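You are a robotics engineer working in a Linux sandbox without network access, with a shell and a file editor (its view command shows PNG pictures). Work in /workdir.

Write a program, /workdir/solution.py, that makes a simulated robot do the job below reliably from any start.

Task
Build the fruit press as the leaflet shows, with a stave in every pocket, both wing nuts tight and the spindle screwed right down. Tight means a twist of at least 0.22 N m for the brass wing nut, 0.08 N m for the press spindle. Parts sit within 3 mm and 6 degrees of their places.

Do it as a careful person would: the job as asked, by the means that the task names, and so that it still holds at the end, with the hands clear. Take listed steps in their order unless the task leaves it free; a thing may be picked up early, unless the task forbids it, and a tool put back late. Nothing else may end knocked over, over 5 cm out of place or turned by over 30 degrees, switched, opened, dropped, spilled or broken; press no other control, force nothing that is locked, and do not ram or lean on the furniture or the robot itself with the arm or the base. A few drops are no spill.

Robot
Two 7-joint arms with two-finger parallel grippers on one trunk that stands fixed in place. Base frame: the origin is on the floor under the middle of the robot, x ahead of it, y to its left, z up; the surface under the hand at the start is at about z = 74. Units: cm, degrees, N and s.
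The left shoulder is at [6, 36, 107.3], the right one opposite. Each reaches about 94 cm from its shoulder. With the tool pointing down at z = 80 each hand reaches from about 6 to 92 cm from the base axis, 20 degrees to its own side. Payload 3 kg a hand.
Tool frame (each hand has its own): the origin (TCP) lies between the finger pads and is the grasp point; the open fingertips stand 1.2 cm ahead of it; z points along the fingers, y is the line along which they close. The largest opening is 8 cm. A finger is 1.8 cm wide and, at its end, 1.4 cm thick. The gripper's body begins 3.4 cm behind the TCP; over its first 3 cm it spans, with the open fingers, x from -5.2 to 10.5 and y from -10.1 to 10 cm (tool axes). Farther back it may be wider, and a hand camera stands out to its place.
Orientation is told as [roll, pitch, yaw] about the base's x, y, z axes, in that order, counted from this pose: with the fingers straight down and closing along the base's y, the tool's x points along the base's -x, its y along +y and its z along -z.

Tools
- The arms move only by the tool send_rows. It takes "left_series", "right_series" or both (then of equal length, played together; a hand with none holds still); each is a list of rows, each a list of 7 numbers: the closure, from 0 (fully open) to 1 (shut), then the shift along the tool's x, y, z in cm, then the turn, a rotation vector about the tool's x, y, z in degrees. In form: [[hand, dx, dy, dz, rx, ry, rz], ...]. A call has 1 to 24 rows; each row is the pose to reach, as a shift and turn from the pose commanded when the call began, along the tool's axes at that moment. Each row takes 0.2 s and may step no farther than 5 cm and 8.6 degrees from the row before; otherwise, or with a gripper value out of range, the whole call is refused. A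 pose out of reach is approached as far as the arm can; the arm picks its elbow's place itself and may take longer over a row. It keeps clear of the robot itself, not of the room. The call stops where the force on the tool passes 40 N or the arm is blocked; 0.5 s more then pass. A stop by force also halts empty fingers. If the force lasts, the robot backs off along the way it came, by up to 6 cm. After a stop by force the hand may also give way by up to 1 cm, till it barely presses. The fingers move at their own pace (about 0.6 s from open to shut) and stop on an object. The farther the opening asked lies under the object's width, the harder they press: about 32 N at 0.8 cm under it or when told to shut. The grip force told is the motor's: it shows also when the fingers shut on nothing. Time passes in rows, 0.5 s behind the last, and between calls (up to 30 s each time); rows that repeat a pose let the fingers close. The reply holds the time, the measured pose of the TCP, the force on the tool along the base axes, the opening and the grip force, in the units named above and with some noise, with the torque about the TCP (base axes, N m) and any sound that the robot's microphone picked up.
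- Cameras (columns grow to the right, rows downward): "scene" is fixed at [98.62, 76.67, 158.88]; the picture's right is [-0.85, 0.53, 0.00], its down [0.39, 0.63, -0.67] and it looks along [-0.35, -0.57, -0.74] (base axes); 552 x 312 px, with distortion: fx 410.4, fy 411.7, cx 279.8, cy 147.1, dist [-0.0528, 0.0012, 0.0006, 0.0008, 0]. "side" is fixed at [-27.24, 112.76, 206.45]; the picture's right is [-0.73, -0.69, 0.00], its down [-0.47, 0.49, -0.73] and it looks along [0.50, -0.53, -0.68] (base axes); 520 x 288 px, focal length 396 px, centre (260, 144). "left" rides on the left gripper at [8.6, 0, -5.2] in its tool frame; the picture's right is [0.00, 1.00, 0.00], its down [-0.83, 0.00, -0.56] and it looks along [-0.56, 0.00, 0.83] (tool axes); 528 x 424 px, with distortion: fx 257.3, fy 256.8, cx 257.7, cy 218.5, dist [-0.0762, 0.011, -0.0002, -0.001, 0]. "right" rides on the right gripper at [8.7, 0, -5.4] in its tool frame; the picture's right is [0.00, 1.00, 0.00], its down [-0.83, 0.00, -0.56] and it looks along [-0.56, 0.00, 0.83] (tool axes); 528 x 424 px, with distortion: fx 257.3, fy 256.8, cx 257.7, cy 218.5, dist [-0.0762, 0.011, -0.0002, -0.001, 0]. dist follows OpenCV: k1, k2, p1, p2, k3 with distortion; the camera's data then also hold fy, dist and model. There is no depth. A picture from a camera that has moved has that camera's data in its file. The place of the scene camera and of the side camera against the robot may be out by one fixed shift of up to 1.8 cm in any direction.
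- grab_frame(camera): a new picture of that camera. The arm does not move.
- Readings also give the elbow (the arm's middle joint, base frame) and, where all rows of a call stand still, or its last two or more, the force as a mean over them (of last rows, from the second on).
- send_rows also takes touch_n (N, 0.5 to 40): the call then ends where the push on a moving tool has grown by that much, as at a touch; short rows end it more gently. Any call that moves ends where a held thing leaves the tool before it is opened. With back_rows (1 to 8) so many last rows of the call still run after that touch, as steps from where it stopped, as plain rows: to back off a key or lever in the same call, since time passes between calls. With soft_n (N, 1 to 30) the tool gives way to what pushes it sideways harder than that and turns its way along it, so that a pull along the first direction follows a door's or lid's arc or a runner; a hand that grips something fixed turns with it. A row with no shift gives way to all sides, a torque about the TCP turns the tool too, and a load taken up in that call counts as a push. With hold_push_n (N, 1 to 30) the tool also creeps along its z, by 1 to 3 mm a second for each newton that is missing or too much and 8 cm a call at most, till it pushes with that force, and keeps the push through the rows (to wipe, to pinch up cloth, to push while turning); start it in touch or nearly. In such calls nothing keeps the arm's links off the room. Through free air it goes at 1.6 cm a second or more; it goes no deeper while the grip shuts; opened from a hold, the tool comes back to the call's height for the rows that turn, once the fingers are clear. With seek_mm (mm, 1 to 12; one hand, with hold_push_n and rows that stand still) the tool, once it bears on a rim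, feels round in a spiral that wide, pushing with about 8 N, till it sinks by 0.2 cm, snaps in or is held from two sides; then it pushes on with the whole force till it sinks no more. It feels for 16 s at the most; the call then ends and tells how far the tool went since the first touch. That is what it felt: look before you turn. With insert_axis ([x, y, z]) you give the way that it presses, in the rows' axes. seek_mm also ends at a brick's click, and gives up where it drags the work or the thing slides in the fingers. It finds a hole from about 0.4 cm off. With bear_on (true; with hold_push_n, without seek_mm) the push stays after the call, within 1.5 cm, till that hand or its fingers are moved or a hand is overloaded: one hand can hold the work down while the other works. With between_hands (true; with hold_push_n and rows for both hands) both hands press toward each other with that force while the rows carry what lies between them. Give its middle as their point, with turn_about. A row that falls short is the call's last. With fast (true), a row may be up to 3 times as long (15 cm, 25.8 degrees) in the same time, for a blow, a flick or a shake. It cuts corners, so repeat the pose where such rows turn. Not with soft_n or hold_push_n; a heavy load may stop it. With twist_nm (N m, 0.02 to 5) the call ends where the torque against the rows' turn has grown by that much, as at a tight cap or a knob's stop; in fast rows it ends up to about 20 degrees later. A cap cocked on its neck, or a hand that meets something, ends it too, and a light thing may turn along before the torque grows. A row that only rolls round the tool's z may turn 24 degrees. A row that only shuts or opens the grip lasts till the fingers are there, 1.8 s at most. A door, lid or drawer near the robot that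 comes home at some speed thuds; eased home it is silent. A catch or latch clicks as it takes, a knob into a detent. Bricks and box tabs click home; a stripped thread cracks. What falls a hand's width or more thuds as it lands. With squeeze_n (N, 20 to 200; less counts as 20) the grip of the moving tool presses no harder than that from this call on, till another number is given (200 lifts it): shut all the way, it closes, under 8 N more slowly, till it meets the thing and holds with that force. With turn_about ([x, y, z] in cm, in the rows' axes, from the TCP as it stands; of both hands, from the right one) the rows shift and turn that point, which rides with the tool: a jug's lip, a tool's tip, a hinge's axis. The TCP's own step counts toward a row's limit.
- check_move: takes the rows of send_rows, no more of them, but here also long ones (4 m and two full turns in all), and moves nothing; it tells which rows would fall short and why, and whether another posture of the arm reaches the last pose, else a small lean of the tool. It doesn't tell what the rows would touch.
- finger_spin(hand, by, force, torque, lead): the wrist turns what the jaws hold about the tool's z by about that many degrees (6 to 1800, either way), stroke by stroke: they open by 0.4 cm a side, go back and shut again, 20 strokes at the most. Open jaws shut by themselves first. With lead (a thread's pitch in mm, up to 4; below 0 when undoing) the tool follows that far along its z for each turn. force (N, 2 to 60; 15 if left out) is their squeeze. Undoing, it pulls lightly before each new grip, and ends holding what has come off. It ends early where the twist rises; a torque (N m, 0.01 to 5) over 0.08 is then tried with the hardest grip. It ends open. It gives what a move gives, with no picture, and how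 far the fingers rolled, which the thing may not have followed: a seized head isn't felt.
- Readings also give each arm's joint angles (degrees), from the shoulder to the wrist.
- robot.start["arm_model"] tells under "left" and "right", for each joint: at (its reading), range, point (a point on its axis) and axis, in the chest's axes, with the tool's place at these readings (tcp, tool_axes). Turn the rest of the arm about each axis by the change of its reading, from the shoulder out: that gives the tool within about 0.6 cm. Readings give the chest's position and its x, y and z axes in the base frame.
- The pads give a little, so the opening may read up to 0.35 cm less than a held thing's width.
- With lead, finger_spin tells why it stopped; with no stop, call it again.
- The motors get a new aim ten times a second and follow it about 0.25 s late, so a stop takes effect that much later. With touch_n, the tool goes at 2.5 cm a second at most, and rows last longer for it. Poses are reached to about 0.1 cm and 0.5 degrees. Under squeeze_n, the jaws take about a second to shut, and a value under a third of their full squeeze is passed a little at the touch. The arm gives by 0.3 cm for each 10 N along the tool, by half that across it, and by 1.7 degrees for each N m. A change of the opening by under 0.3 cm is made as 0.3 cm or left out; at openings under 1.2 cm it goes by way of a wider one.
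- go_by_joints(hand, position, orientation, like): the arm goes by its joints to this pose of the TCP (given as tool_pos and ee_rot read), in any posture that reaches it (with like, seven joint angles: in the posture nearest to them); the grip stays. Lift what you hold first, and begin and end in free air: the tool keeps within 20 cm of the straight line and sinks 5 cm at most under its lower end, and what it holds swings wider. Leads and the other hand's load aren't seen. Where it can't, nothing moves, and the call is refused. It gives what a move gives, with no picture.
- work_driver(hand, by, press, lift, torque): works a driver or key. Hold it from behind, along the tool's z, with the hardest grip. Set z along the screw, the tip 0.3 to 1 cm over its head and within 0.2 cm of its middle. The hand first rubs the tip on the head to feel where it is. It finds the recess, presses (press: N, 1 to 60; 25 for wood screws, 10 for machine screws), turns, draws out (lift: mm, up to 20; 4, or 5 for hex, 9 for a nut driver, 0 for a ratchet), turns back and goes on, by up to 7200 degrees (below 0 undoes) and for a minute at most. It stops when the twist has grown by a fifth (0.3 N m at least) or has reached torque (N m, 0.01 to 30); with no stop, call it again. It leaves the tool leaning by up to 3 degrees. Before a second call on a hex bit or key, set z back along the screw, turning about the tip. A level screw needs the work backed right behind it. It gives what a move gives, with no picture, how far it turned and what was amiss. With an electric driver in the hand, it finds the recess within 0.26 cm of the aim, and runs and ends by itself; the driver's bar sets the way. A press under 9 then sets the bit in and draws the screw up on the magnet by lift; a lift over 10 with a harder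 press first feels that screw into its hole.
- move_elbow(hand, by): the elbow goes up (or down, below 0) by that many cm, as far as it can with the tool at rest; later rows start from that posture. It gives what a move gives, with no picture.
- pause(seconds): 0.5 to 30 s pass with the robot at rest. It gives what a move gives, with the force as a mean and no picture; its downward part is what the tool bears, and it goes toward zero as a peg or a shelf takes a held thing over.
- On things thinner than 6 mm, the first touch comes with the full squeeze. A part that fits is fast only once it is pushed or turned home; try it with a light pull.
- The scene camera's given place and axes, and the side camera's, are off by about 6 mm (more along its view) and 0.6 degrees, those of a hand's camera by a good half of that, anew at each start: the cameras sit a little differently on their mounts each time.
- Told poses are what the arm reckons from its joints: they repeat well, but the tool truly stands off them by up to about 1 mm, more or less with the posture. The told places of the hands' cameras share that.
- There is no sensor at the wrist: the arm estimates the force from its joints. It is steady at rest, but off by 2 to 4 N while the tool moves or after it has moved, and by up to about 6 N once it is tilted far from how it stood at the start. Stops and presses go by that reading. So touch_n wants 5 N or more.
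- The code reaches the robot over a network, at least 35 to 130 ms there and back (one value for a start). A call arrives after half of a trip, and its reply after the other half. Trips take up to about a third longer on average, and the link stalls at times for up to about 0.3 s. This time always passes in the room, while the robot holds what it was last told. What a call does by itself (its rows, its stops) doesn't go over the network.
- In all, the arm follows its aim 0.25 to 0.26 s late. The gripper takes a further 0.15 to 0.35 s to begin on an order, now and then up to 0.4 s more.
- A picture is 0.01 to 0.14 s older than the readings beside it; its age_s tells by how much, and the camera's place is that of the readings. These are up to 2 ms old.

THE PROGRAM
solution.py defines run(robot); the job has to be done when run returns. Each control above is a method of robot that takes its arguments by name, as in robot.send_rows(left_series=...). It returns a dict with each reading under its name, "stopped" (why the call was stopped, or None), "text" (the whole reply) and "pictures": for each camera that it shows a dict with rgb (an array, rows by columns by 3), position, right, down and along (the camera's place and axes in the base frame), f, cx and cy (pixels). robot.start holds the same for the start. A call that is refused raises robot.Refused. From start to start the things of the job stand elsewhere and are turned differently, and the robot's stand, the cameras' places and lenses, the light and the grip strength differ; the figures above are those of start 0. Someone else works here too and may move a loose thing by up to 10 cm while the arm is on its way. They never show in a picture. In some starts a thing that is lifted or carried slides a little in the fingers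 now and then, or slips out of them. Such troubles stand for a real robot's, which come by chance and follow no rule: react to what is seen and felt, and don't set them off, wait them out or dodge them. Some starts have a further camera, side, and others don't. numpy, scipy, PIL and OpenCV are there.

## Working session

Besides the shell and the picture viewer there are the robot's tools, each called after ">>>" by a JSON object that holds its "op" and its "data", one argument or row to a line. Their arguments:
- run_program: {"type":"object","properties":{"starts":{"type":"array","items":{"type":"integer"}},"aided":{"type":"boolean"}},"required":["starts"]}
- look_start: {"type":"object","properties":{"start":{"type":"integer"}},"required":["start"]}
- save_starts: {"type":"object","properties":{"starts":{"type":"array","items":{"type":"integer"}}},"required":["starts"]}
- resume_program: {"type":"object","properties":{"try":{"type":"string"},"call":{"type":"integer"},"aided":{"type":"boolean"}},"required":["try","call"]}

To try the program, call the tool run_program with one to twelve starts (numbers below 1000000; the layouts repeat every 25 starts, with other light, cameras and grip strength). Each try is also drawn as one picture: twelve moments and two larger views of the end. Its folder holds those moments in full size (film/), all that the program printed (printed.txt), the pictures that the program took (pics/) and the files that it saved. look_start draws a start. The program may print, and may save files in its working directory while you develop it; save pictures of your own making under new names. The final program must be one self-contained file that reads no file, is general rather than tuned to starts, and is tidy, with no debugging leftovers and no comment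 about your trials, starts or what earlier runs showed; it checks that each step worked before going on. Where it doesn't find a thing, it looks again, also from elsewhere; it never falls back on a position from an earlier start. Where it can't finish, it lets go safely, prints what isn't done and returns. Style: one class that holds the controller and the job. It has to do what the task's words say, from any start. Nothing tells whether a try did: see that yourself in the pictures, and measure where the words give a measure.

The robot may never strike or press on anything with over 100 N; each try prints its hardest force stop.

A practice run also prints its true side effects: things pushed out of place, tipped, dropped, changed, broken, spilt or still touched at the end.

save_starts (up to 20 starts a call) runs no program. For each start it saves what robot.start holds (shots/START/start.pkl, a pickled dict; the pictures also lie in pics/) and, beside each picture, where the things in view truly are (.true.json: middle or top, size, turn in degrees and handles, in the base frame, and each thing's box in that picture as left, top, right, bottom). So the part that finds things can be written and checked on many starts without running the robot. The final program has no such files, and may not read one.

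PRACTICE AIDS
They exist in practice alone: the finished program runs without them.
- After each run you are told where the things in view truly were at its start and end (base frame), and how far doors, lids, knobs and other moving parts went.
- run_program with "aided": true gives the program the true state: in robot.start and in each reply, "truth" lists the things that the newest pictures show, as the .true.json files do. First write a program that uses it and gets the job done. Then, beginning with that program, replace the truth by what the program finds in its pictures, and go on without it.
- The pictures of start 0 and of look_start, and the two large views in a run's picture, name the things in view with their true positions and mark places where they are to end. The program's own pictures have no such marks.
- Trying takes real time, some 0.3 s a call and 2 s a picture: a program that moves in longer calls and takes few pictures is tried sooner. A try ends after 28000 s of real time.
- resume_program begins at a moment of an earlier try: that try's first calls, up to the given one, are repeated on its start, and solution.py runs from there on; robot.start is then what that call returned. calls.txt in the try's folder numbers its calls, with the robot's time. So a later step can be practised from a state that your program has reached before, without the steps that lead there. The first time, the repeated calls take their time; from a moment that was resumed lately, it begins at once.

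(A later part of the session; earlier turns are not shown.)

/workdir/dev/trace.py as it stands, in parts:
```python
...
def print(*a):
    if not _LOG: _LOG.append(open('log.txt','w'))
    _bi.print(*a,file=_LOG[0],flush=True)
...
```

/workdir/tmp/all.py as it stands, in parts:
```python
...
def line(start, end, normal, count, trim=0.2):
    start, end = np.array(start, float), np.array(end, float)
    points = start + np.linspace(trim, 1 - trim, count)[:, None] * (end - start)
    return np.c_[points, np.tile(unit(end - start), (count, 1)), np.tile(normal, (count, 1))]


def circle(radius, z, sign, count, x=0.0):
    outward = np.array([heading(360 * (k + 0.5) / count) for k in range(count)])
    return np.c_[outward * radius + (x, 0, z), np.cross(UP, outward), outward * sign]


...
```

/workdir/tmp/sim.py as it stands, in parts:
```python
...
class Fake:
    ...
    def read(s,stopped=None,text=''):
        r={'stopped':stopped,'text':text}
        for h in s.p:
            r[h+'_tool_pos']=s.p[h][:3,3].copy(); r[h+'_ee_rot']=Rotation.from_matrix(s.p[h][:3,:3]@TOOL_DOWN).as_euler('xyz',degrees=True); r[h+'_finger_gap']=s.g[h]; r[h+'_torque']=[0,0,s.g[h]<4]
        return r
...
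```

>>> {"op": "run_program", "data": {
  "starts": [103,109,121,125],
  "aided": true
}}

```text
start 103: the program ran to its end; ended at 1306 s after 951 calls; force stops 1, the hardest at 40 N; side effects: none; picture: runs/060_start103/film.png
truly, at the start (base frame, cm): press pan middle [60.8, -0.5, 81.7], turned 81.0 degrees; drain plate middle [79.1, 25.4, 75.3], turned -111.0 degrees; beech stave middle [49.7, 34.8, 79.0], turned -83.0 degrees; beech stave middle [50.4, 29.5, 79.0], turned -83.0 degrees; beech stave middle [51.0, 24.1, 79.0], turned -83.0 degrees; beech stave middle [51.7, 18.7, 79.0], turned -83.0 degrees; beech stave middle [54.7, 35.4, 79.0], turned -83.0 degrees; beech stave middle [55.3, 30.1, 79.0], turned -83.0 degrees; beech stave middle [56.0, 24.7, 79.0], turned -83.0 degrees; beech stave middle [56.6, 19.4, 79.0], turned -83.0 degrees; beech stave middle [59.6, 36.0, 79.0], turned -83.0 degrees; beech stave middle [60.3, 30.7, 79.0], turned -83.0 degrees; beech stave middle [61.0, 25.3, 79.0], turned -83.0 degrees; beech stave middle [61.6, 20.0, 79.0], turned -83.0 degrees; red hoop middle [78.4, -31.1, 74.8], turned 85.0 degrees; pressure plate middle [76.4, 42.8, 76.7], turned 64.0 degrees
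truly, at the end (base frame, cm): press pan middle [60.7, -0.6, 81.7], turned 80.0 degrees; drain plate middle [79.1, 25.4, 75.3], turned -111.0 degrees; beech stave middle [49.7, 34.8, 79.0], turned -83.0 degrees; beech stave middle [50.4, 29.5, 79.0], turned -83.0 degrees; beech stave middle [51.0, 24.1, 79.0], turned -83.0 degrees; beech stave middle [51.7, 18.7, 79.0], turned -83.0 degrees; beech stave middle [54.7, 35.4, 79.0], turned -83.0 degrees; beech stave middle [55.3, 30.1, 79.0], turned -83.0 degrees; beech stave middle [56.0, 24.7, 79.0], turned -83.0 degrees; beech stave middle [56.6, 19.4, 79.0], turned -83.0 degrees; beech stave middle [59.6, 36.0, 79.0], turned -83.0 degrees; beech stave middle [60.3, 30.7, 79.0], turned -83.0 degrees; beech stave middle [61.0, 25.3, 79.0], turned -83.0 degrees; beech stave middle [61.6, 20.0, 79.0], turned -83.0 degrees; red hoop middle [78.4, -31.1, 74.8], turned 85.0 degrees; pressure plate middle [76.4, 42.8, 76.7], turned 64.0 degrees
Trouble: the beam slipped out of the fingers.

start 109: the program ran to its end; ended at 1400 s after 1078 calls; force stops 0; side effects: none; picture: runs/060_start109/film.png
truly, at the start (base frame, cm): press pan middle [61.9, -0.5, 81.7], turned -33.0 degrees; drain plate middle [78.7, 22.9, 75.3], turned -98.0 degrees; beech stave middle [51.0, 41.9, 79.0], turned -91.0 degrees; beech stave middle [50.9, 36.5, 79.0], turned -91.0 degrees; beech stave middle [50.8, 31.1, 79.0], turned -91.0 degrees; beech stave middle [50.7, 25.7, 79.0], turned -91.0 degrees; beech stave middle [56.0, 41.9, 79.0], turned -91.0 degrees; beech stave middle [55.9, 36.5, 79.0], turned -91.0 degrees; beech stave middle [55.8, 31.1, 79.0], turned -91.0 degrees; beech stave middle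 [55.7, 25.7, 79.0], turned -91.0 degrees; beech stave middle [61.0, 41.8, 79.0], turned -91.0 degrees; beech stave middle [60.9, 36.4, 79.0], turned -91.0 degrees; beech stave middle [60.8, 31.0, 79.0], turned -91.0 degrees; beech stave middle [60.7, 25.6, 79.0], turned -91.0 degrees; red hoop middle [76.5, -27.6, 74.8], turned -127.0 degrees; pressure plate middle [80.2, 39.4, 76.7], turned 139.0 degrees
truly, at the end (base frame, cm): press pan middle [61.9, -0.6, 81.7], turned -34.0 degrees; drain plate middle [78.7, 22.9, 75.3], turned -98.0 degrees; beech stave middle [51.0, 41.9, 79.0], turned -91.0 degrees; beech stave middle [50.9, 36.5, 79.0], turned -91.0 degrees; beech stave middle [50.8, 31.1, 79.0], turned -91.0 degrees; beech stave middle [50.7, 25.7, 79.0], turned -91.0 degrees; beech stave middle [56.0, 41.9, 79.0], turned -91.0 degrees; beech stave middle [55.9, 36.5, 79.0], turned -91.0 degrees; beech stave middle [55.8, 31.1, 79.0], turned -91.0 degrees; beech stave middle [55.7, 25.7, 79.0], turned -91.0 degrees; beech stave middle [61.0, 41.8, 79.0], turned -91.0 degrees; beech stave middle [60.9, 36.4, 79.0], turned -91.0 degrees; beech stave middle [60.8, 31.0, 79.0], turned -91.0 degrees; beech stave middle [60.7, 25.6, 79.0], turned -91.0 degrees; red hoop middle [76.5, -27.6, 74.8], turned -127.0 degrees; pressure plate middle [80.2, 39.4, 76.7], turned 139.0 degrees
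Trouble: the beam is not where it was seen.

start 121: the program ran to its end; ended at 1429 s after 1093 calls; force stops 0; side effects: none; picture: runs/060_start121/film.png
truly, at the start (base frame, cm): press pan middle [76.1, -4.4, 81.7], turned -127.0 degrees; drain plate middle [79.0, 21.5, 75.3], turned -173.0 degrees; beech stave middle [58.2, 33.6, 79.0], turned -83.0 degrees; beech stave middle [58.9, 28.3, 79.0], turned -83.0 degrees; beech stave middle [59.5, 22.9, 79.0], turned -83.0 degrees; beech stave middle [60.2, 17.5, 79.0], turned -83.0 degrees; beech stave middle [63.2, 34.2, 79.0], turned -83.0 degrees; beech stave middle [63.9, 28.9, 79.0], turned -83.0 degrees; beech stave middle [64.5, 23.5, 79.0], turned -83.0 degrees; beech stave middle [65.2, 18.1, 79.0], turned -83.0 degrees; beech stave middle [68.2, 34.8, 79.0], turned -83.0 degrees; beech stave middle [68.8, 29.5, 79.0], turned -83.0 degrees; beech stave middle [69.5, 24.1, 79.0], turned -83.0 degrees; beech stave middle [70.1, 18.7, 79.0], turned -83.0 degrees; red hoop middle [84.2, -33.7, 74.8], turned -109.0 degrees; pressure plate middle [81.9, 32.7, 76.7], turned 91.0 degrees
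truly, at the end (base frame, cm): press pan middle [62.4, -3.4, 81.7], turned -97.0 degrees; drain plate middle [79.0, 21.5, 75.3], turned -173.0 degrees; beech stave middle [58.2, 33.6, 79.0], turned -83.0 degrees; beech stave middle [58.9, 28.3, 79.0], turned -83.0 degrees; beech stave middle [59.5, 22.9, 79.0], turned -83.0 degrees; beech stave middle [60.2, 17.5, 79.0], turned -83.0 degrees; beech stave middle [63.2, 34.2, 79.0], turned -83.0 degrees; beech stave middle [63.9, 28.9, 79.0], turned -83.0 degrees; beech stave middle [64.5, 23.5, 79.0], turned -83.0 degrees; beech stave middle [65.2, 18.1, 79.0], turned -83.0 degrees; beech stave middle [68.2, 34.8, 79.0], turned -83.0 degrees; beech stave middle [68.8, 29.5, 79.0], turned -83.0 degrees; beech stave middle [69.5, 24.1, 79.0], turned -83.0 degrees; beech stave middle [70.1, 18.7, 79.0], turned -83.0 degrees; red hoop middle [84.2, -33.7, 74.8], turned -109.0 degrees; pressure plate middle [81.9, 32.7, 76.7], turned 91.0 degrees

start 125: the program ran to its end; ended at 1595 s after 1168 calls; force stops 0; side effects: none; picture: runs/060_start125/film.png
truly, at the start (base frame, cm): press pan middle [67.7, 14.6, 81.7], turned -173.0 degrees; drain plate middle [89.2, 35.7, 75.3], turned 173.0 degrees; beech stave middle [49.4, 49.0, 79.0], turned -86.0 degrees; beech stave middle [49.8, 43.6, 79.0], turned -86.0 degrees; beech stave middle [50.1, 38.2, 79.0], turned -86.0 degrees; beech stave middle [50.5, 32.8, 79.0], turned -86.0 degrees; beech stave middle [54.4, 49.3, 79.0], turned -86.0 degrees; beech stave middle [54.7, 43.9, 79.0], turned -86.0 degrees; beech stave middle [55.1, 38.5, 79.0], turned -86.0 degrees; beech stave middle [55.5, 33.1, 79.0], turned -86.0 degrees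; beech stave middle [59.4, 49.6, 79.0], turned -86.0 degrees; beech stave middle [59.7, 44.3, 79.0], turned -86.0 degrees; beech stave middle [60.1, 38.9, 79.0], turned -86.0 degrees; beech stave middle [60.5, 33.5, 79.0], turned -86.0 degrees; red hoop middle [72.5, -11.7, 74.8], turned -95.0 degrees; pressure plate middle [71.2, 47.6, 76.7], turned -87.0 degrees
truly, at the end (base frame, cm): press pan middle [57.9, 13.9, 81.7], turned 151.0 degrees; drain plate middle [89.2, 35.7, 75.3], turned 173.0 degrees; beech stave middle [49.4, 49.0, 79.0], turned -86.0 degrees; beech stave middle [49.8, 43.6, 79.0], turned -86.0 degrees; beech stave middle [50.1, 38.2, 79.0], turned -86.0 degrees; beech stave middle [50.5, 32.8, 79.0], turned -86.0 degrees; beech stave middle [54.4, 49.3, 79.0], turned -86.0 degrees; beech stave middle [54.7, 43.9, 79.0], turned -86.0 degrees; beech stave middle [55.1, 38.5, 79.0], turned -86.0 degrees; beech stave middle [55.5, 33.1, 79.0], turned -86.0 degrees; beech stave middle [59.4, 49.6, 79.0], turned -86.0 degrees; beech stave middle [59.7, 44.3, 79.0], turned -86.0 degrees; beech stave middle [60.1, 38.9, 79.0], turned -86.0 degrees; beech stave middle [60.5, 33.5, 79.0], turned -86.0 degrees; red hoop middle [72.5, -11.7, 74.8], turned -95.0 degrees; pressure plate middle [71.2, 47.6, 76.7], turned -87.0 degrees
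Trouble: the second nut slipped out of the fingers.
```

```bash
cd /workdir; grep -h "!!" runs/060_*/log.txt | grep -v "torque grew\|left the tool" | cut -c1-220 | sort | uniq | head -20; cat > tmp/q2.py <<'EOF'
import re,glob,numpy as np,cv2
fs=sorted(glob.glob('runs/060_*/log.txt')); W,H=440,250
im=np.full((H*len(fs),W*3,3),255,np.uint8)
for i,f in enumerate(fs):
    L=open(f).read().split('\n'); print(f,[l for l in L if 'holds a twist' in l])
    for j,n in enumerate(('first nut','spindle','second nut')):
        R=[re.match(r'CURVE '+n+r' (\w+) ang (\S+) lag (\S+) Mz (\S+) gap (\S+)',l) for l in L]; R=[(m[1],*map(float,m.groups()[1:])) for m in R if m]
        if not R: continue
        lo,hi=(-115,45) if j<2 else (-5,85); ylo,yhi=(-1.0,1.5) if j<2 else (-.3,2.5)
        P=lambda a,v:(int(j*W+10+(a-lo)/(hi-lo)*(W-20)),int(i*H+H-10-(v-ylo)/(yhi-ylo)*(H-20)))
        for v in np.arange(-1,2.6,.25):
            if ylo<=v<=yhi: cv2.line(im,P(lo,v),P(hi,v),(200,200,200) if abs(v)>.01 else (0,0,0)); cv2.putText(im,f'{v:.2f}',P(lo,v),0,.3,(0,0,0))
        for a in range(-100,90,20):
            if lo<=a<=hi: cv2.line(im,P(a,ylo),P(a,yhi),(220,220,220)); cv2.putText(im,str(a),P(a,ylo),0,.3,(0,0,0))
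        z=np.mean([r[3] for r in R if r[0]=='free']); S=[r for r in R if r[0] in('shut','step','after4s')]
        for a,b in zip(S,S[1:]):
            cv2.line(im,P(a[1],a[3]-z),P(b[1],b[3]-z),(0,0,255) if b[1]>a[1] else (255,0,0) if b[1]<a[1] else (0,160,0),1+(a[1]==b[1]))
            cv2.circle(im,P(b[1],b[2]/1.7),1,(0,140,255),-1)
        cv2.putText(im,f'{f[14:17]} {n}',(j*W+60,i*H+15),0,.45,(0,0,0))
        print('  ',n,'free',[r[3] for r in R if r[0]=='free'],'open',[r[3] for r in R if r[0]=='open'],'maxgap',max(r[4] for r in S))
cv2.imwrite('tmp/a.png',im)
EOF
python3 tmp/q2.py
```

```text
      !! 586 send_rows ['stopped in row 1 (right hand): the force on the tool passed its limit at 40 N (the readings are from after the stop); the commanded pose is now the measured one']
      !! 819 send_rows ["right hand out of reach, approached as far as the arm can: row 1 (row 1: the arm can't take that pose from this posture; short by 0.0 cm and 4.0 degrees)"]
runs/060_start103/log.txt ['The first nut holds a twist of 0.56 N m.', 'The second nut holds a twist of 0.57 N m.', 'The spindle holds a twist of 0.56 N m.']
   first nut free [0.05, -0.06, -0.23, -0.09, -0.14, -0.01, -0.08, 0.04] open [-0.06, -0.04] maxgap 3.4
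   spindle free [-0.17, 0.01, -0.03, -0.13, -0.1, -0.12, -0.11, -0.25] open [0.15, -0.08] maxgap 2.4
   second nut free [-0.01, -0.03, -0.08, -0.01, 0.0, -0.16, -0.03, -0.02] open [0.11, -0.12] maxgap 2.12
runs/060_start109/log.txt ['The first nut holds a twist of 0.64 N m.', 'The second nut holds a twist of 0.47 N m.', 'The spindle holds a twist of 1.13 N m.']
   first nut free [0.05, 0.06, -0.02, 0.01, -0.01, 0.14, 0.14, 0.13] open [0.07, 0.24] maxgap 2.07
   spindle free [0.14, 0.17, 0.13, 0.09, 0.09, -0.02, -0.03, -0.02] open [0.41, 0.09] maxgap 3.0
   second nut free [0.21, 0.18, -0.02, -0.07, 0.02, 0.14, 0.13, 0.17] open [0.15, 0.04] maxgap 2.49
runs/060_start121/log.txt ['The first nut holds a twist of 0.59 N m.', 'The second nut holds a twist of 0.49 N m.', 'The spindle holds a twist of 0.26 N m.']
   first nut free [-0.08, -0.06, -0.07, -0.01, -0.01, -0.01, -0.01, -0.05] open [0.06, 0.0] maxgap 1.82
   spindle free [0.08, -0.03, 0.09, 0.12, -0.04, 0.01, -0.03, 0.01] open [0.15, 0.08] maxgap 2.43
   second nut free [-0.01, 0.0, 0.0, -0.1, -0.06, 0.0, 0.04, 0.05] open [0.15, 0.05] maxgap 2.18
runs/060_start125/log.txt ['The first nut holds a twist of 0.56 N m.', 'The second nut holds a twist of 0.75 N m.', 'The spindle holds a twist of 0.26 N m.']
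   first nut free [-0.05, 0.1, 0.15, 0.04, 0.03, 0.05, 0.19, 0.19] open [0.01, 0.08] maxgap 2.18
   spindle free [0.18, 0.08, -0.03, 0.12, 0.11, 0.17, 0.18, 0.28] open [0.04, 0.14] maxgap 2.43
   second nut free [0.08, 0.1, 0.21, 0.11, 0.11, 0.18, 0.15, 0.22] open [0.2, 0.32] maxgap 2.66
```

View /workdir/tmp/a.png

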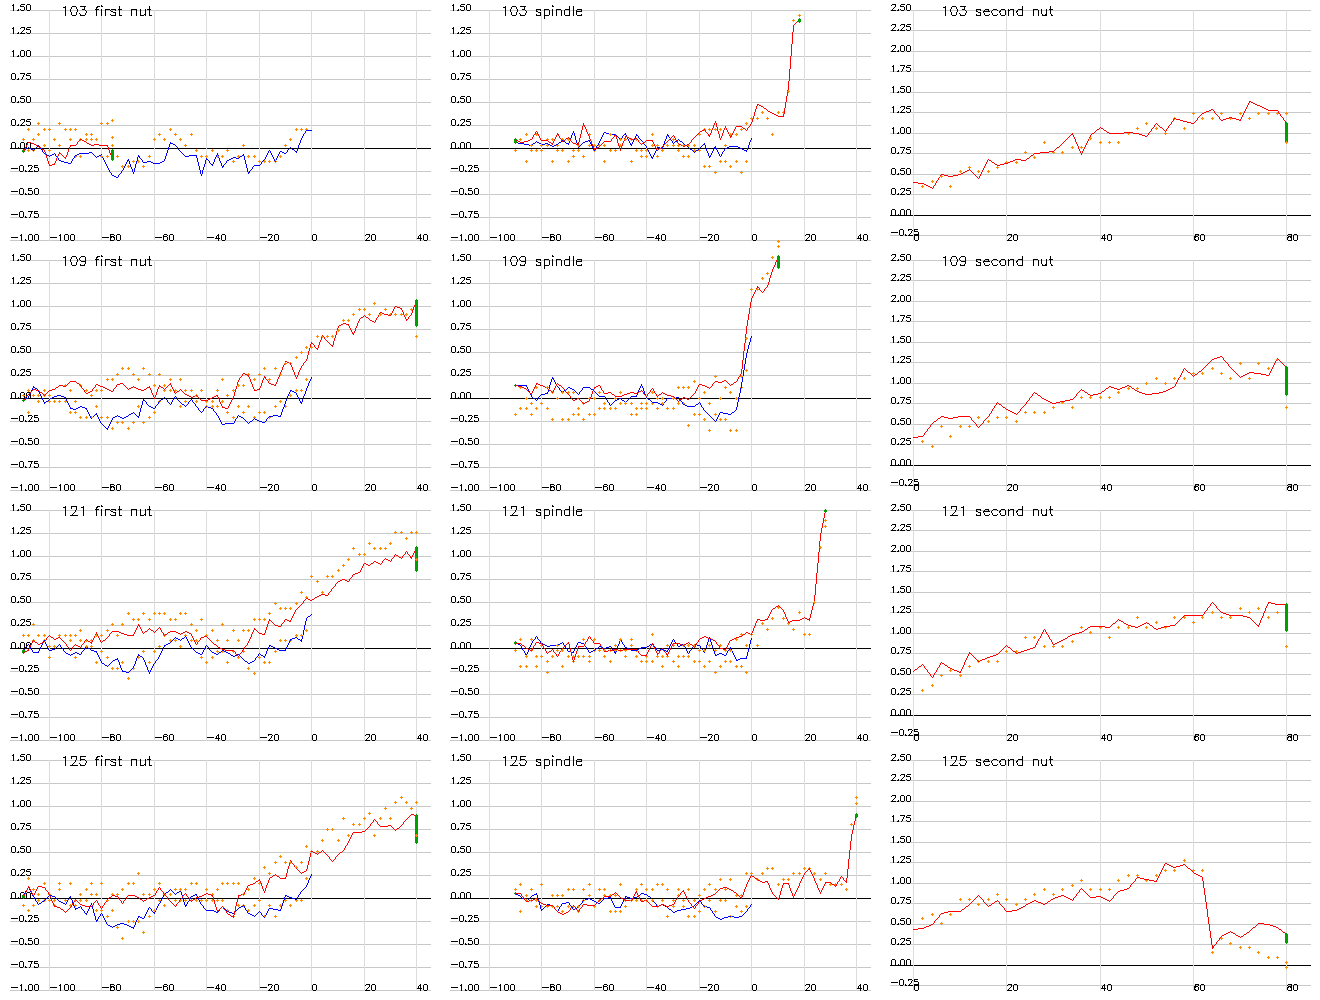

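```bash
cd /workdir; wc -l src/*.py; cat mk.sh; cat src/8_job.py
```

```text
    96 src/1_geometry.py
   281 src/2_shapes.py
   287 src/3_vision.py
   150 src/4_room.py
   151 src/5_arms.py
   323 src/6_eyes.py
   257 src/7_handling.py
   308 src/8_job.py
    34 src/9_main.py
  1887 total
#!/bin/bash
# mk.sh [experiment]: builds solution.py; with an experiment file adds tracing
cd /workdir; if [ -z "$1" ]; then cat src/[0-9]*.py > solution.py; else cat src/[0-9]*.py dev/trace.py "$@" > solution.py; fi; python3 -m py_compile solution.py && wc -l solution.py
    # ------------------------------------------------------------ the job

    def pan_room(self, pose, terrain):
        outline = SOLIDS["pan"][SOLIDS["pan"][:, 2] == 0][::6]
        points = transform(pose, outline)
        return terrain.distance[cells(points)].min(), points[:, 0].min() - self.front

    def workplace(self, cleared=()):
        """The easiest slide of the pan to where the left hand reaches every pocket, the right hand both posts, and the
        loose parts can still be taken; those named are to be cleared out of its way. None if there is no such slide."""
        pan, others, with_pan = self.things["pan"].pose, self.terrain("pan", *cleared), self.terrain(*cleared)

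        def cost(pose):
            posts = transform(pose, [(POST, 0, 0), (-POST, 0, 0)])
            right = np.linalg.norm((posts - SHOULDERS["right"])[:, :2], axis=1).max()
            left = np.linalg.norm((pose[:3, 3] - SHOULDERS["left"])[:2]) + POCKET_RADIUS
            room, edge = self.pan_room(pose, others)
            if max(right, left) > 78.5 or edge < 0.5:
                return math.inf
            return (0.4 * max(0, right - 73) ** 2 + 0.4 * max(0, left - 73) ** 2 + 0.5 * max(0, 6 - room) ** 2 + max(0, 3 - edge) ** 2
                    + 0.25 * apart(pose, pan) + abs(wrapped(yaw_of(pose) - yaw_of(pan))) / 20 + 3 * (pose is not pan))

        goals = [pan] + [nudged(pan, np.r_[dx, dy, 0, 0, 0, turn])
                         for dx in range(-26, 5, 2) for dy in range(-16, 13, 2) for turn in range(-90, 91, 15)]
        costs, tight = np.array([cost(goal) for goal in goals]), min(1.5, self.pan_room(pan, others)[0] - 0.2)
        holds = [(grasp.cost + awkwardness(hand, pan @ grasp.tool, grasp.opening, with_pan), hand, grasp)
                 for hand in SHOULDERS for grasp in grasps_of("pan")]
        holds = sorted((hold for hold in holds if hold[0] < math.inf), key=lambda hold: hold[0])
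        loose = [name for name in SEATS if not self.things[name].carrier and name not in cleared and self.takeable(name, self.terrain("pan", name))]
        for k in np.argsort(costs)[:min(400, (costs < 40).sum())]:
            way = [between(pan, goals[k], share) for share in np.linspace(0, 1, 16)]
            if min(self.pan_room(pose, others)[0] for pose in way) < tight:
                continue
            hold = next((hold for hold in holds if all(awkwardness(hold[1], pose @ hold[2].tool, 6.0, others) < 5 for pose in way[::3])), None)
            if k and not hold:
                continue
            moved = SimpleNamespace(kind="pan", pose=goals[k])
            blocked = next((name for name in loose if not self.takeable(name, terrain_of(self.known("pan", name, *cleared) + [moved]))), None)
            if not blocked:
                return SimpleNamespace(hold=hold if k else None, goal=goals[k], way=way, cost=costs[k])
            loose.sort(key=lambda name: name != blocked)
        return None

    def draw_pan_in(self):
        """Pulls the pan by the near side of its wall, when it is too far off for a hand to get in between its posts."""
        pan, others, with_pan, pulls = self.things["pan"].pose, self.terrain("pan"), self.terrain(), []
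        for angle in range(15, 360, 30):
            goal = pan @ frame(5 * heading(angle))
            for hand in SHOULDERS:
                for yaw in (angle + 90, angle - 90):
                    grasp = SimpleNamespace(tool=tool_at(6.0 * heading(angle) + (PAN_RIM - 0.05) * UP, yaw), opening=5.0)
                    cost = awkwardness(hand, pan @ grasp.tool, grasp.opening, with_pan) + max(0.0, 3 - self.pan_room(goal, others)[0])
                    pulls.append((cost - slack(hand, goal @ grasp.tool) / 4, hand, grasp, goal))
        cost, hand, grasp, goal = min(pulls, key=lambda pull: pull[0])
        if cost == math.inf:
            raise RuntimeError("the pan can't be reached")
        self.slide_pan(hand, grasp, goal, 0.0, 0.6)

    def place_pan(self):
        """Takes the pan towards its workplace; tells whether it stood there already."""
        if not self.takeable("pan", self.terrain()):
            self.draw_pan_in()
        plan = self.workplace()
        if plan is None or plan.cost > 20:
            small = ("first nut", "second nut", "spindle")
            plan = self.workplace(small) or plan
            if plan is None:
                raise RuntimeError("there is no place for the pan that both hands reach")
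            swept = [SimpleNamespace(kind="pan", pose=pose) for pose in plan.way]
            distance = terrain_of(swept).distance
            for name in small:
                if distance[cells(transform(self.things[name].pose, SOLIDS[self.things[name].kind]))].min() < 4:
                    self.calibrate("right")
                    if not self.bring_near(name, None, None, terrain_of(self.known(name) + swept)):
                        raise RuntimeError(f"the {name} is in the pan's way")
        if plan.hold:
            self.slide_pan(*plan.hold[1:], plan.goal, 8.0, 1.0)
        return not plan.hold

    def slide_pan(self, hand, grasp, goal, opening, lift):
        """Slides the pan with the fingers spread in its well or shut on its wall, taking much of its weight off the table."""
        pan = self.things["pan"]
        self.opening[hand] = 8.0
        self.travel(hand, raised(pan.pose @ grasp.tool, 13))
        self.confirm("pan", self.look(hand))
        self.opening[hand] = grasp.opening
        self.settle(hand, raised(pan.pose @ grasp.tool, 12))
        self.move(hand, raised(pan.pose @ grasp.tool, 3))
        if self.lower(hand, pan.pose @ grasp.tool, 10, 0.5) > 0.3:
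            self.move(hand, raised(self.aim[hand], 12))
            self.lose("pan", "the hand met something above the pan")
        self.grip(hand, opening)
        self.move(hand, raised(self.aim[hand], lift), 0.3, free=False)
        steps = math.ceil(max(apart(pan.pose, goal) / 0.8, abs(wrapped(yaw_of(goal) - yaw_of(pan.pose))) / 3))
        hold = inverse(pan.pose) @ self.aim[hand]
        self.follow(hand, [between(pan.pose, goal, k / steps) @ hold for k in range(1, steps + 1)], free=False)
        self.move(hand, raised(self.aim[hand], -lift), 0.3, free=False)
        moved = self.tool(hand) @ inverse(grasp.tool)
        self.shift("pan", upright(*moved[:2, 3], TABLE, yaw_of(moved)))
        self.grip(hand, grasp.opening)
        self.move(hand, raised(self.aim[hand], 13))
        self.find("pan")

    def prepare_pan(self):
        """Slides the pan into reach, calibrates the cameras on it and measures the other things anew."""
        for _ in range(3):
            if self.place_pan():
                break
        for hand in SHOULDERS:
            self.calibrate(hand)
        for name in ("beam", "hoop", "rack", "plate", "drain"):
            self.measure(name, self.first_views)
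        for name in ("block", "first nut", "second nut", "spindle"):
            if not self.inspect(name, 2):
                self.find(name)

    def seats(self, name):
        return [self.things["pan"].pose @ seat for seat in SEATS[name]]

    def terrain_at(self, name):
        """The table as it will be at a part's turn, with the parts before it in the press."""
        before = list(SEATS)[:list(SEATS).index(name)]
        return terrain_of(self.known(name, *before) + [SimpleNamespace(kind=self.things[part].kind, pose=self.seats(part)[0]) for part in before])

    def spindle_seats(self, base, depth):
        """The spindle's poses that deep in its block, or in the beam's nut on the pan."""
        top = BLOCK_TOP if base == "block" else POST_SHOULDER + BUSH_TOP
        return [self.things[base].pose @ upright(z=top - depth, yaw=yaw) for yaw in range(0, 360, 15)]

    def lay_out(self):
        """While there is still room, moves each part that the growing press would box in."""
        self.put_back()
        for name in 2 * ("first nut", "second nut", "spindle") + ("beam", "plate", "hoop"):
            thing, later = self.things[name], self.terrain_at(name)
            lying = name == "spindle" and lean_of(thing.pose) > 45
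            goals, grasps = (self.spindle_seats("pan", SPINDLE_FOOT), None) if lying else (self.seats(name), fitting_grasps(thing.kind))
            if self.plan(name, goals, grasps, terrain=later) or (lying or thing.kind not in THREADS) and self.takeable(name, later):
                continue
            if name == "spindle" and not lying:
                self.turn_in_block(later)
            else:
                self.bring_near(name, goals, grasps, later)

    def stand(self, name, base, goals, depth, full_depth):
        """Stands a part in a hole of the base; a leaning hand only sets its foot in, lets it slide down the fingers and draws back."""
        kind, holder = self.things[name].kind, self.things[base]
        seat = inverse(holder.pose) @ self.fetch(name, goals)
        hand = self.load.hand
        for x, y in SEARCH:
            self.present(base, seat, depth + 3)
            if self.insert(holder.pose @ seat @ upright(0.15 * x, 0.15 * y), depth, 6):
                if lean_of(self.aim[hand]) < 10:
                    self.lower(hand, raised(self.aim[hand], depth - full_depth - 0.3), 6)
                self.load = None
                self.note(name, kind, raised(holder.pose @ seat, depth - full_depth), base)
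                self.grip(hand, 5.0)
                if lean_of(self.aim[hand]) > 10:
                    self.move(hand, frame(-4.5 * heading(bearing(self.aim[hand][:3, 2]))) @ self.aim[hand], 0.4)
                return self.move(hand, raised(self.aim[hand], 6))
        raise RuntimeError(f"the {name} does not go into the {base}")

    def turn_in_block(self, later):
        """Sets the standing spindle into its block anew, turned so that it can later be taken by its top."""
        goals = [goal for goal, rest in zip(self.spindle_seats("block", SPINDLE_FOOT), self.spindle_seats("block", HUB_BOTTOM))
                 if self.plan("spindle", self.seats("spindle"), fitting_grasps("spindle"), rest, later)]
        if self.plan("spindle", goals):
            self.stand("spindle", "block", goals, SPINDLE_FOOT, HUB_BOTTOM)

    def choose_stave(self, name):
        """Gives the name to the loose stave that is easiest to have; tells whether that one can go straight into its pocket."""
        self.put_back()
        loose = sorted((thing for thing in self.known() if thing.kind == "stave" and thing.carrier != "pan"), key=lambda thing: thing.misses)
        strays = [thing for thing in loose if not thing.carrier]
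        for thing in strays:
            if self.gap_to(["pan"], transform(thing.pose, SOLIDS["stave"])) < 1:
                self.bring_near(thing.name, None, None)
        ready = next((thing for thing in loose if self.plan(thing.name, self.seats(name), fitting_grasps("stave"))), None)
        named = self.things[name]
        chosen = ready or max(strays, key=lambda thing: self.takeable(thing.name, self.terrain(thing.name)), default=named)
        named.name, chosen.name = chosen.name, name
        self.things.update({thing.name: thing for thing in (named, chosen)})
        return bool(ready)

    def ready_stave(self, name):
        """Sees to it that the stave of that name stands upright: when only fallen ones are left, one is stood in the rack."""
        held = self.load and self.load.name == name
        if self.load.grasp.fits if held else self.fitted(name) or self.choose_stave(name):
            return
        if not held and not self.things[name].lost and not self.inspect(name, 3):
            self.lose(name, f"the {name} is not where it was seen")
        depth, others = 1.2, [thing.name for thing in self.known(name) if thing.kind == "stave"]
        goals = [raised(pose, RACK_TOP - RACK_FLOOR - depth) @ flip for base, pose in self.homes(name)
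                 if base == "rack" and self.gap_to(others, pose[None, :3, 3]) > 2 for flip in STAVE_FLIPS]
        self.stand(name, "rack", goals, depth, RACK_TOP - RACK_FLOOR)
        if not self.find(name) or not self.things[name].carrier:
            raise RuntimeError(f"the {name} does not stand in the rack")

    def fit_part(self, name):
        """Fetches a part, lowers it into its seat and lets go; where it lands on a rim, it tries a little aside."""
        pan, kind = self.things["pan"], self.things[name].kind
        if kind == "stave":
            self.ready_stave(name)
        if self.fitted(name):
            return
        height, depth, force = {"drain": (5, PAN_RIM - PAN_FLOOR, 8), "stave": (14, PAN_RIM - PAN_FLOOR, 8), "hoop": (7, HOOP_LIP, 8),
                                "plate": (12, 7.0, 8), "beam": (6, POST_TIP - POST_SHOULDER, 12)}[kind]
        seat = inverse(pan.pose) @ self.fetch(name, self.seats(name), fitting_grasps(kind))
        hand, aside = self.load.hand, (0, -8, 0) if kind == "beam" else 3 / POCKET_RADIUS * seat[:3, 3] * (1, 1, 0)
        for x, y in SEARCH:
            self.present("pan", seat, height, aside)
            if self.insert(pan.pose @ seat @ upright(0.12 * x, 0.12 * y), depth, force):
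                self.let_go()
                self.note(name, kind, pan.pose @ seat, "pan")
                if not self.shown_at(name, pan.pose @ seat, [self.look(hand)])[1]:
                    self.lose(name, f"the {name} is not seen in its place")
                return
        raise RuntimeError(f"the {name} does not go in")

    def right_nut(self, name):
        """Takes a nut that lies on its side by the tips of its wings, and tips it so far that it settles on its foot."""
        goals = [raised(spot @ frame(axes=rotation((-78, 0, 0))), 0.4) for spot in self.free_spots(name, self.terrain(name))[:80]]
        goal = self.fetch(name, goals)
        self.travel(self.load.hand, goal @ inverse(self.load.hold))
        self.let_go()
        if not self.find(name) or lean_of(self.things[name].pose) > 30:
            raise RuntimeError(f"the {name} does not stand on its foot")

    def fasten(self, name):
        thing = self.things[name]
        if name == "spindle" and (not self.load.grasp.fits if self.load else lean_of(thing.pose) > 45):
            if not self.load and not self.inspect("pan"):
                self.lose("pan", "the pan is not where it was seen")
            self.stand(name, "pan", self.spindle_seats("pan", SPINDLE_FOOT), SPINDLE_FOOT, THREAD_DEPTH)
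        elif not self.load and not thing.lost and lean_of(thing.pose) > 30:
            self.right_nut(name)
        self.screw_down(name, self.start_thread(name))

    def start_thread(self, name):
        """Sets a threaded part on its mate, unless it stands there already, and gets its thread to catch; returns the hand."""
        thing, pan, start = self.things[name], self.things["pan"], SEATS[name][0]
        seated, depth = self.fitted(name), THREADS[thing.kind].depth
        self.fetch(name, self.seats(name), fitting_grasps(thing.kind))
        hand = self.load.hand
        if seated:
            place = upright(*(pan.pose @ start)[:2, 3], thing.pose[2, 3], yaw_of(thing.pose))
            self.move(hand, place @ inverse(self.load.hold), 0.15, free=False)
            if self.catch_thread(name, place):
                return hand
        seat = start @ upright(yaw=STROKE_START - wrist_of(hand, pan.pose @ start @ inverse(self.load.hold))[1])
        for x, y in SEARCH:
            self.present("pan", seat, depth + 3.5)
            if self.insert(pan.pose @ seat @ upright(0.12 * x, 0.12 * y), depth, 6) and self.catch_thread(name, pan.pose @ start):
                return hand
        raise RuntimeError(f"the thread of the {name} does not catch")

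    def catch_thread(self, name, place):
        """Turns a threaded part under a light push and pulls at it: if it holds, it is noted at that place, and if not, it is lifted off."""
        hand, kind = self.load.hand, self.things[name].kind
        self.roll(hand, max(10.0, wrist_of(hand, self.aim[hand])[1] - STROKE_END), 15, hold_push_n=5, twist_nm=0.6)
        self.aim[hand] = self.tool(hand)
        self.send(hand, [np.eye(4)] * 2)
        if self.move(hand, raised(self.aim[hand], 1.0), 0.1, free=False, touch_n=9):
            yaw, self.load = yaw_of(self.tool(hand) @ self.load.hold), None
            self.note(name, kind, upright(*place[:3, 3], yaw), "pan")
            return True
        self.move(hand, raised(self.aim[hand], THREADS[kind].depth + 1), 0.5, free=False)
        return False

    def screw_down(self, name, hand):
        """Turns a part half a turn at a time till it holds its twist; between strokes the fingers rise over its handle."""
        thing = self.things[name]
        grasp, thread = grasps_of(thing.kind)[0], THREADS[thing.kind]

        def check(sound, trouble):
            if not sound:
                self.grip(hand, 4.5)
                self.move(hand, raised(self.aim[hand], 5))
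                self.things["pan"].lost = True
                self.lose(name, trouble)

        for _ in range(30):
            stroke = 20 + (wrist_of(hand, thing.pose @ grasp.tool)[1] - STROKE_END - 20) % 180
            self.grip(hand, 4.5)
            if thread.rise:
                self.move(hand, raised(self.aim[hand], thread.rise))
            self.roll(hand, wrist_of(hand, self.aim[hand])[1] - STROKE_END - stroke)
            self.settle(hand, tool_at(transform(thing.pose, grasp.tool[:3, 3]), yaw_of(self.aim[hand])), within=0.08)
            check(abs(self.grip(hand, 0) - grasp.width + 0.1) < 0.4, f"the fingers missed the {name}")
            snug = self.roll(hand, stroke, 10, twist_nm=0.33)
            sunk = thread.pitch * (stroke + STROKE_END - wrist_of(hand, self.tool(hand))[1]) / 360
            thing.pose = upright(*thing.pose[:2, 3], max(TABLE + thread.home, thing.pose[2, 3] - sunk), yaw_of(self.tool(hand)))
            check("force on the tool" not in self.reading["text"], f"the {name} pushed the hand aside")
            for _ in range(5 * snug):
                twist = self.try_twist(hand)
                thing.pose = upright(*thing.pose[:3, 3], yaw_of(self.tool(hand)))
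                if twist > thread.twist:
                    check(thing.pose[2, 3] - TABLE - thread.home < 3 * thread.pitch, f"the {name} is tight before it is down")
                    print(f"The {name} holds a twist of {twist:.2f} N m.")
                    return self.move(hand, raised(self.aim[hand], 5))
                self.grip(hand, 0)
        raise RuntimeError(f"the {name} does not get tight")

    def try_twist(self, hand):
        """Turns on a little and opens the fingers; the fall of the torque and the arm's springing back both tell the twist that was held."""
        self.roll(hand, 6, 2)
        torque, wound = self.reading[hand + "_torque"][2], self.tool(hand)
        self.grip(hand, 4.5)
        return (torque - self.reading[hand + "_torque"][2] + rotvec(inverse(wound) @ self.tool(hand))[2] / ARM_GIVE) / 2
```

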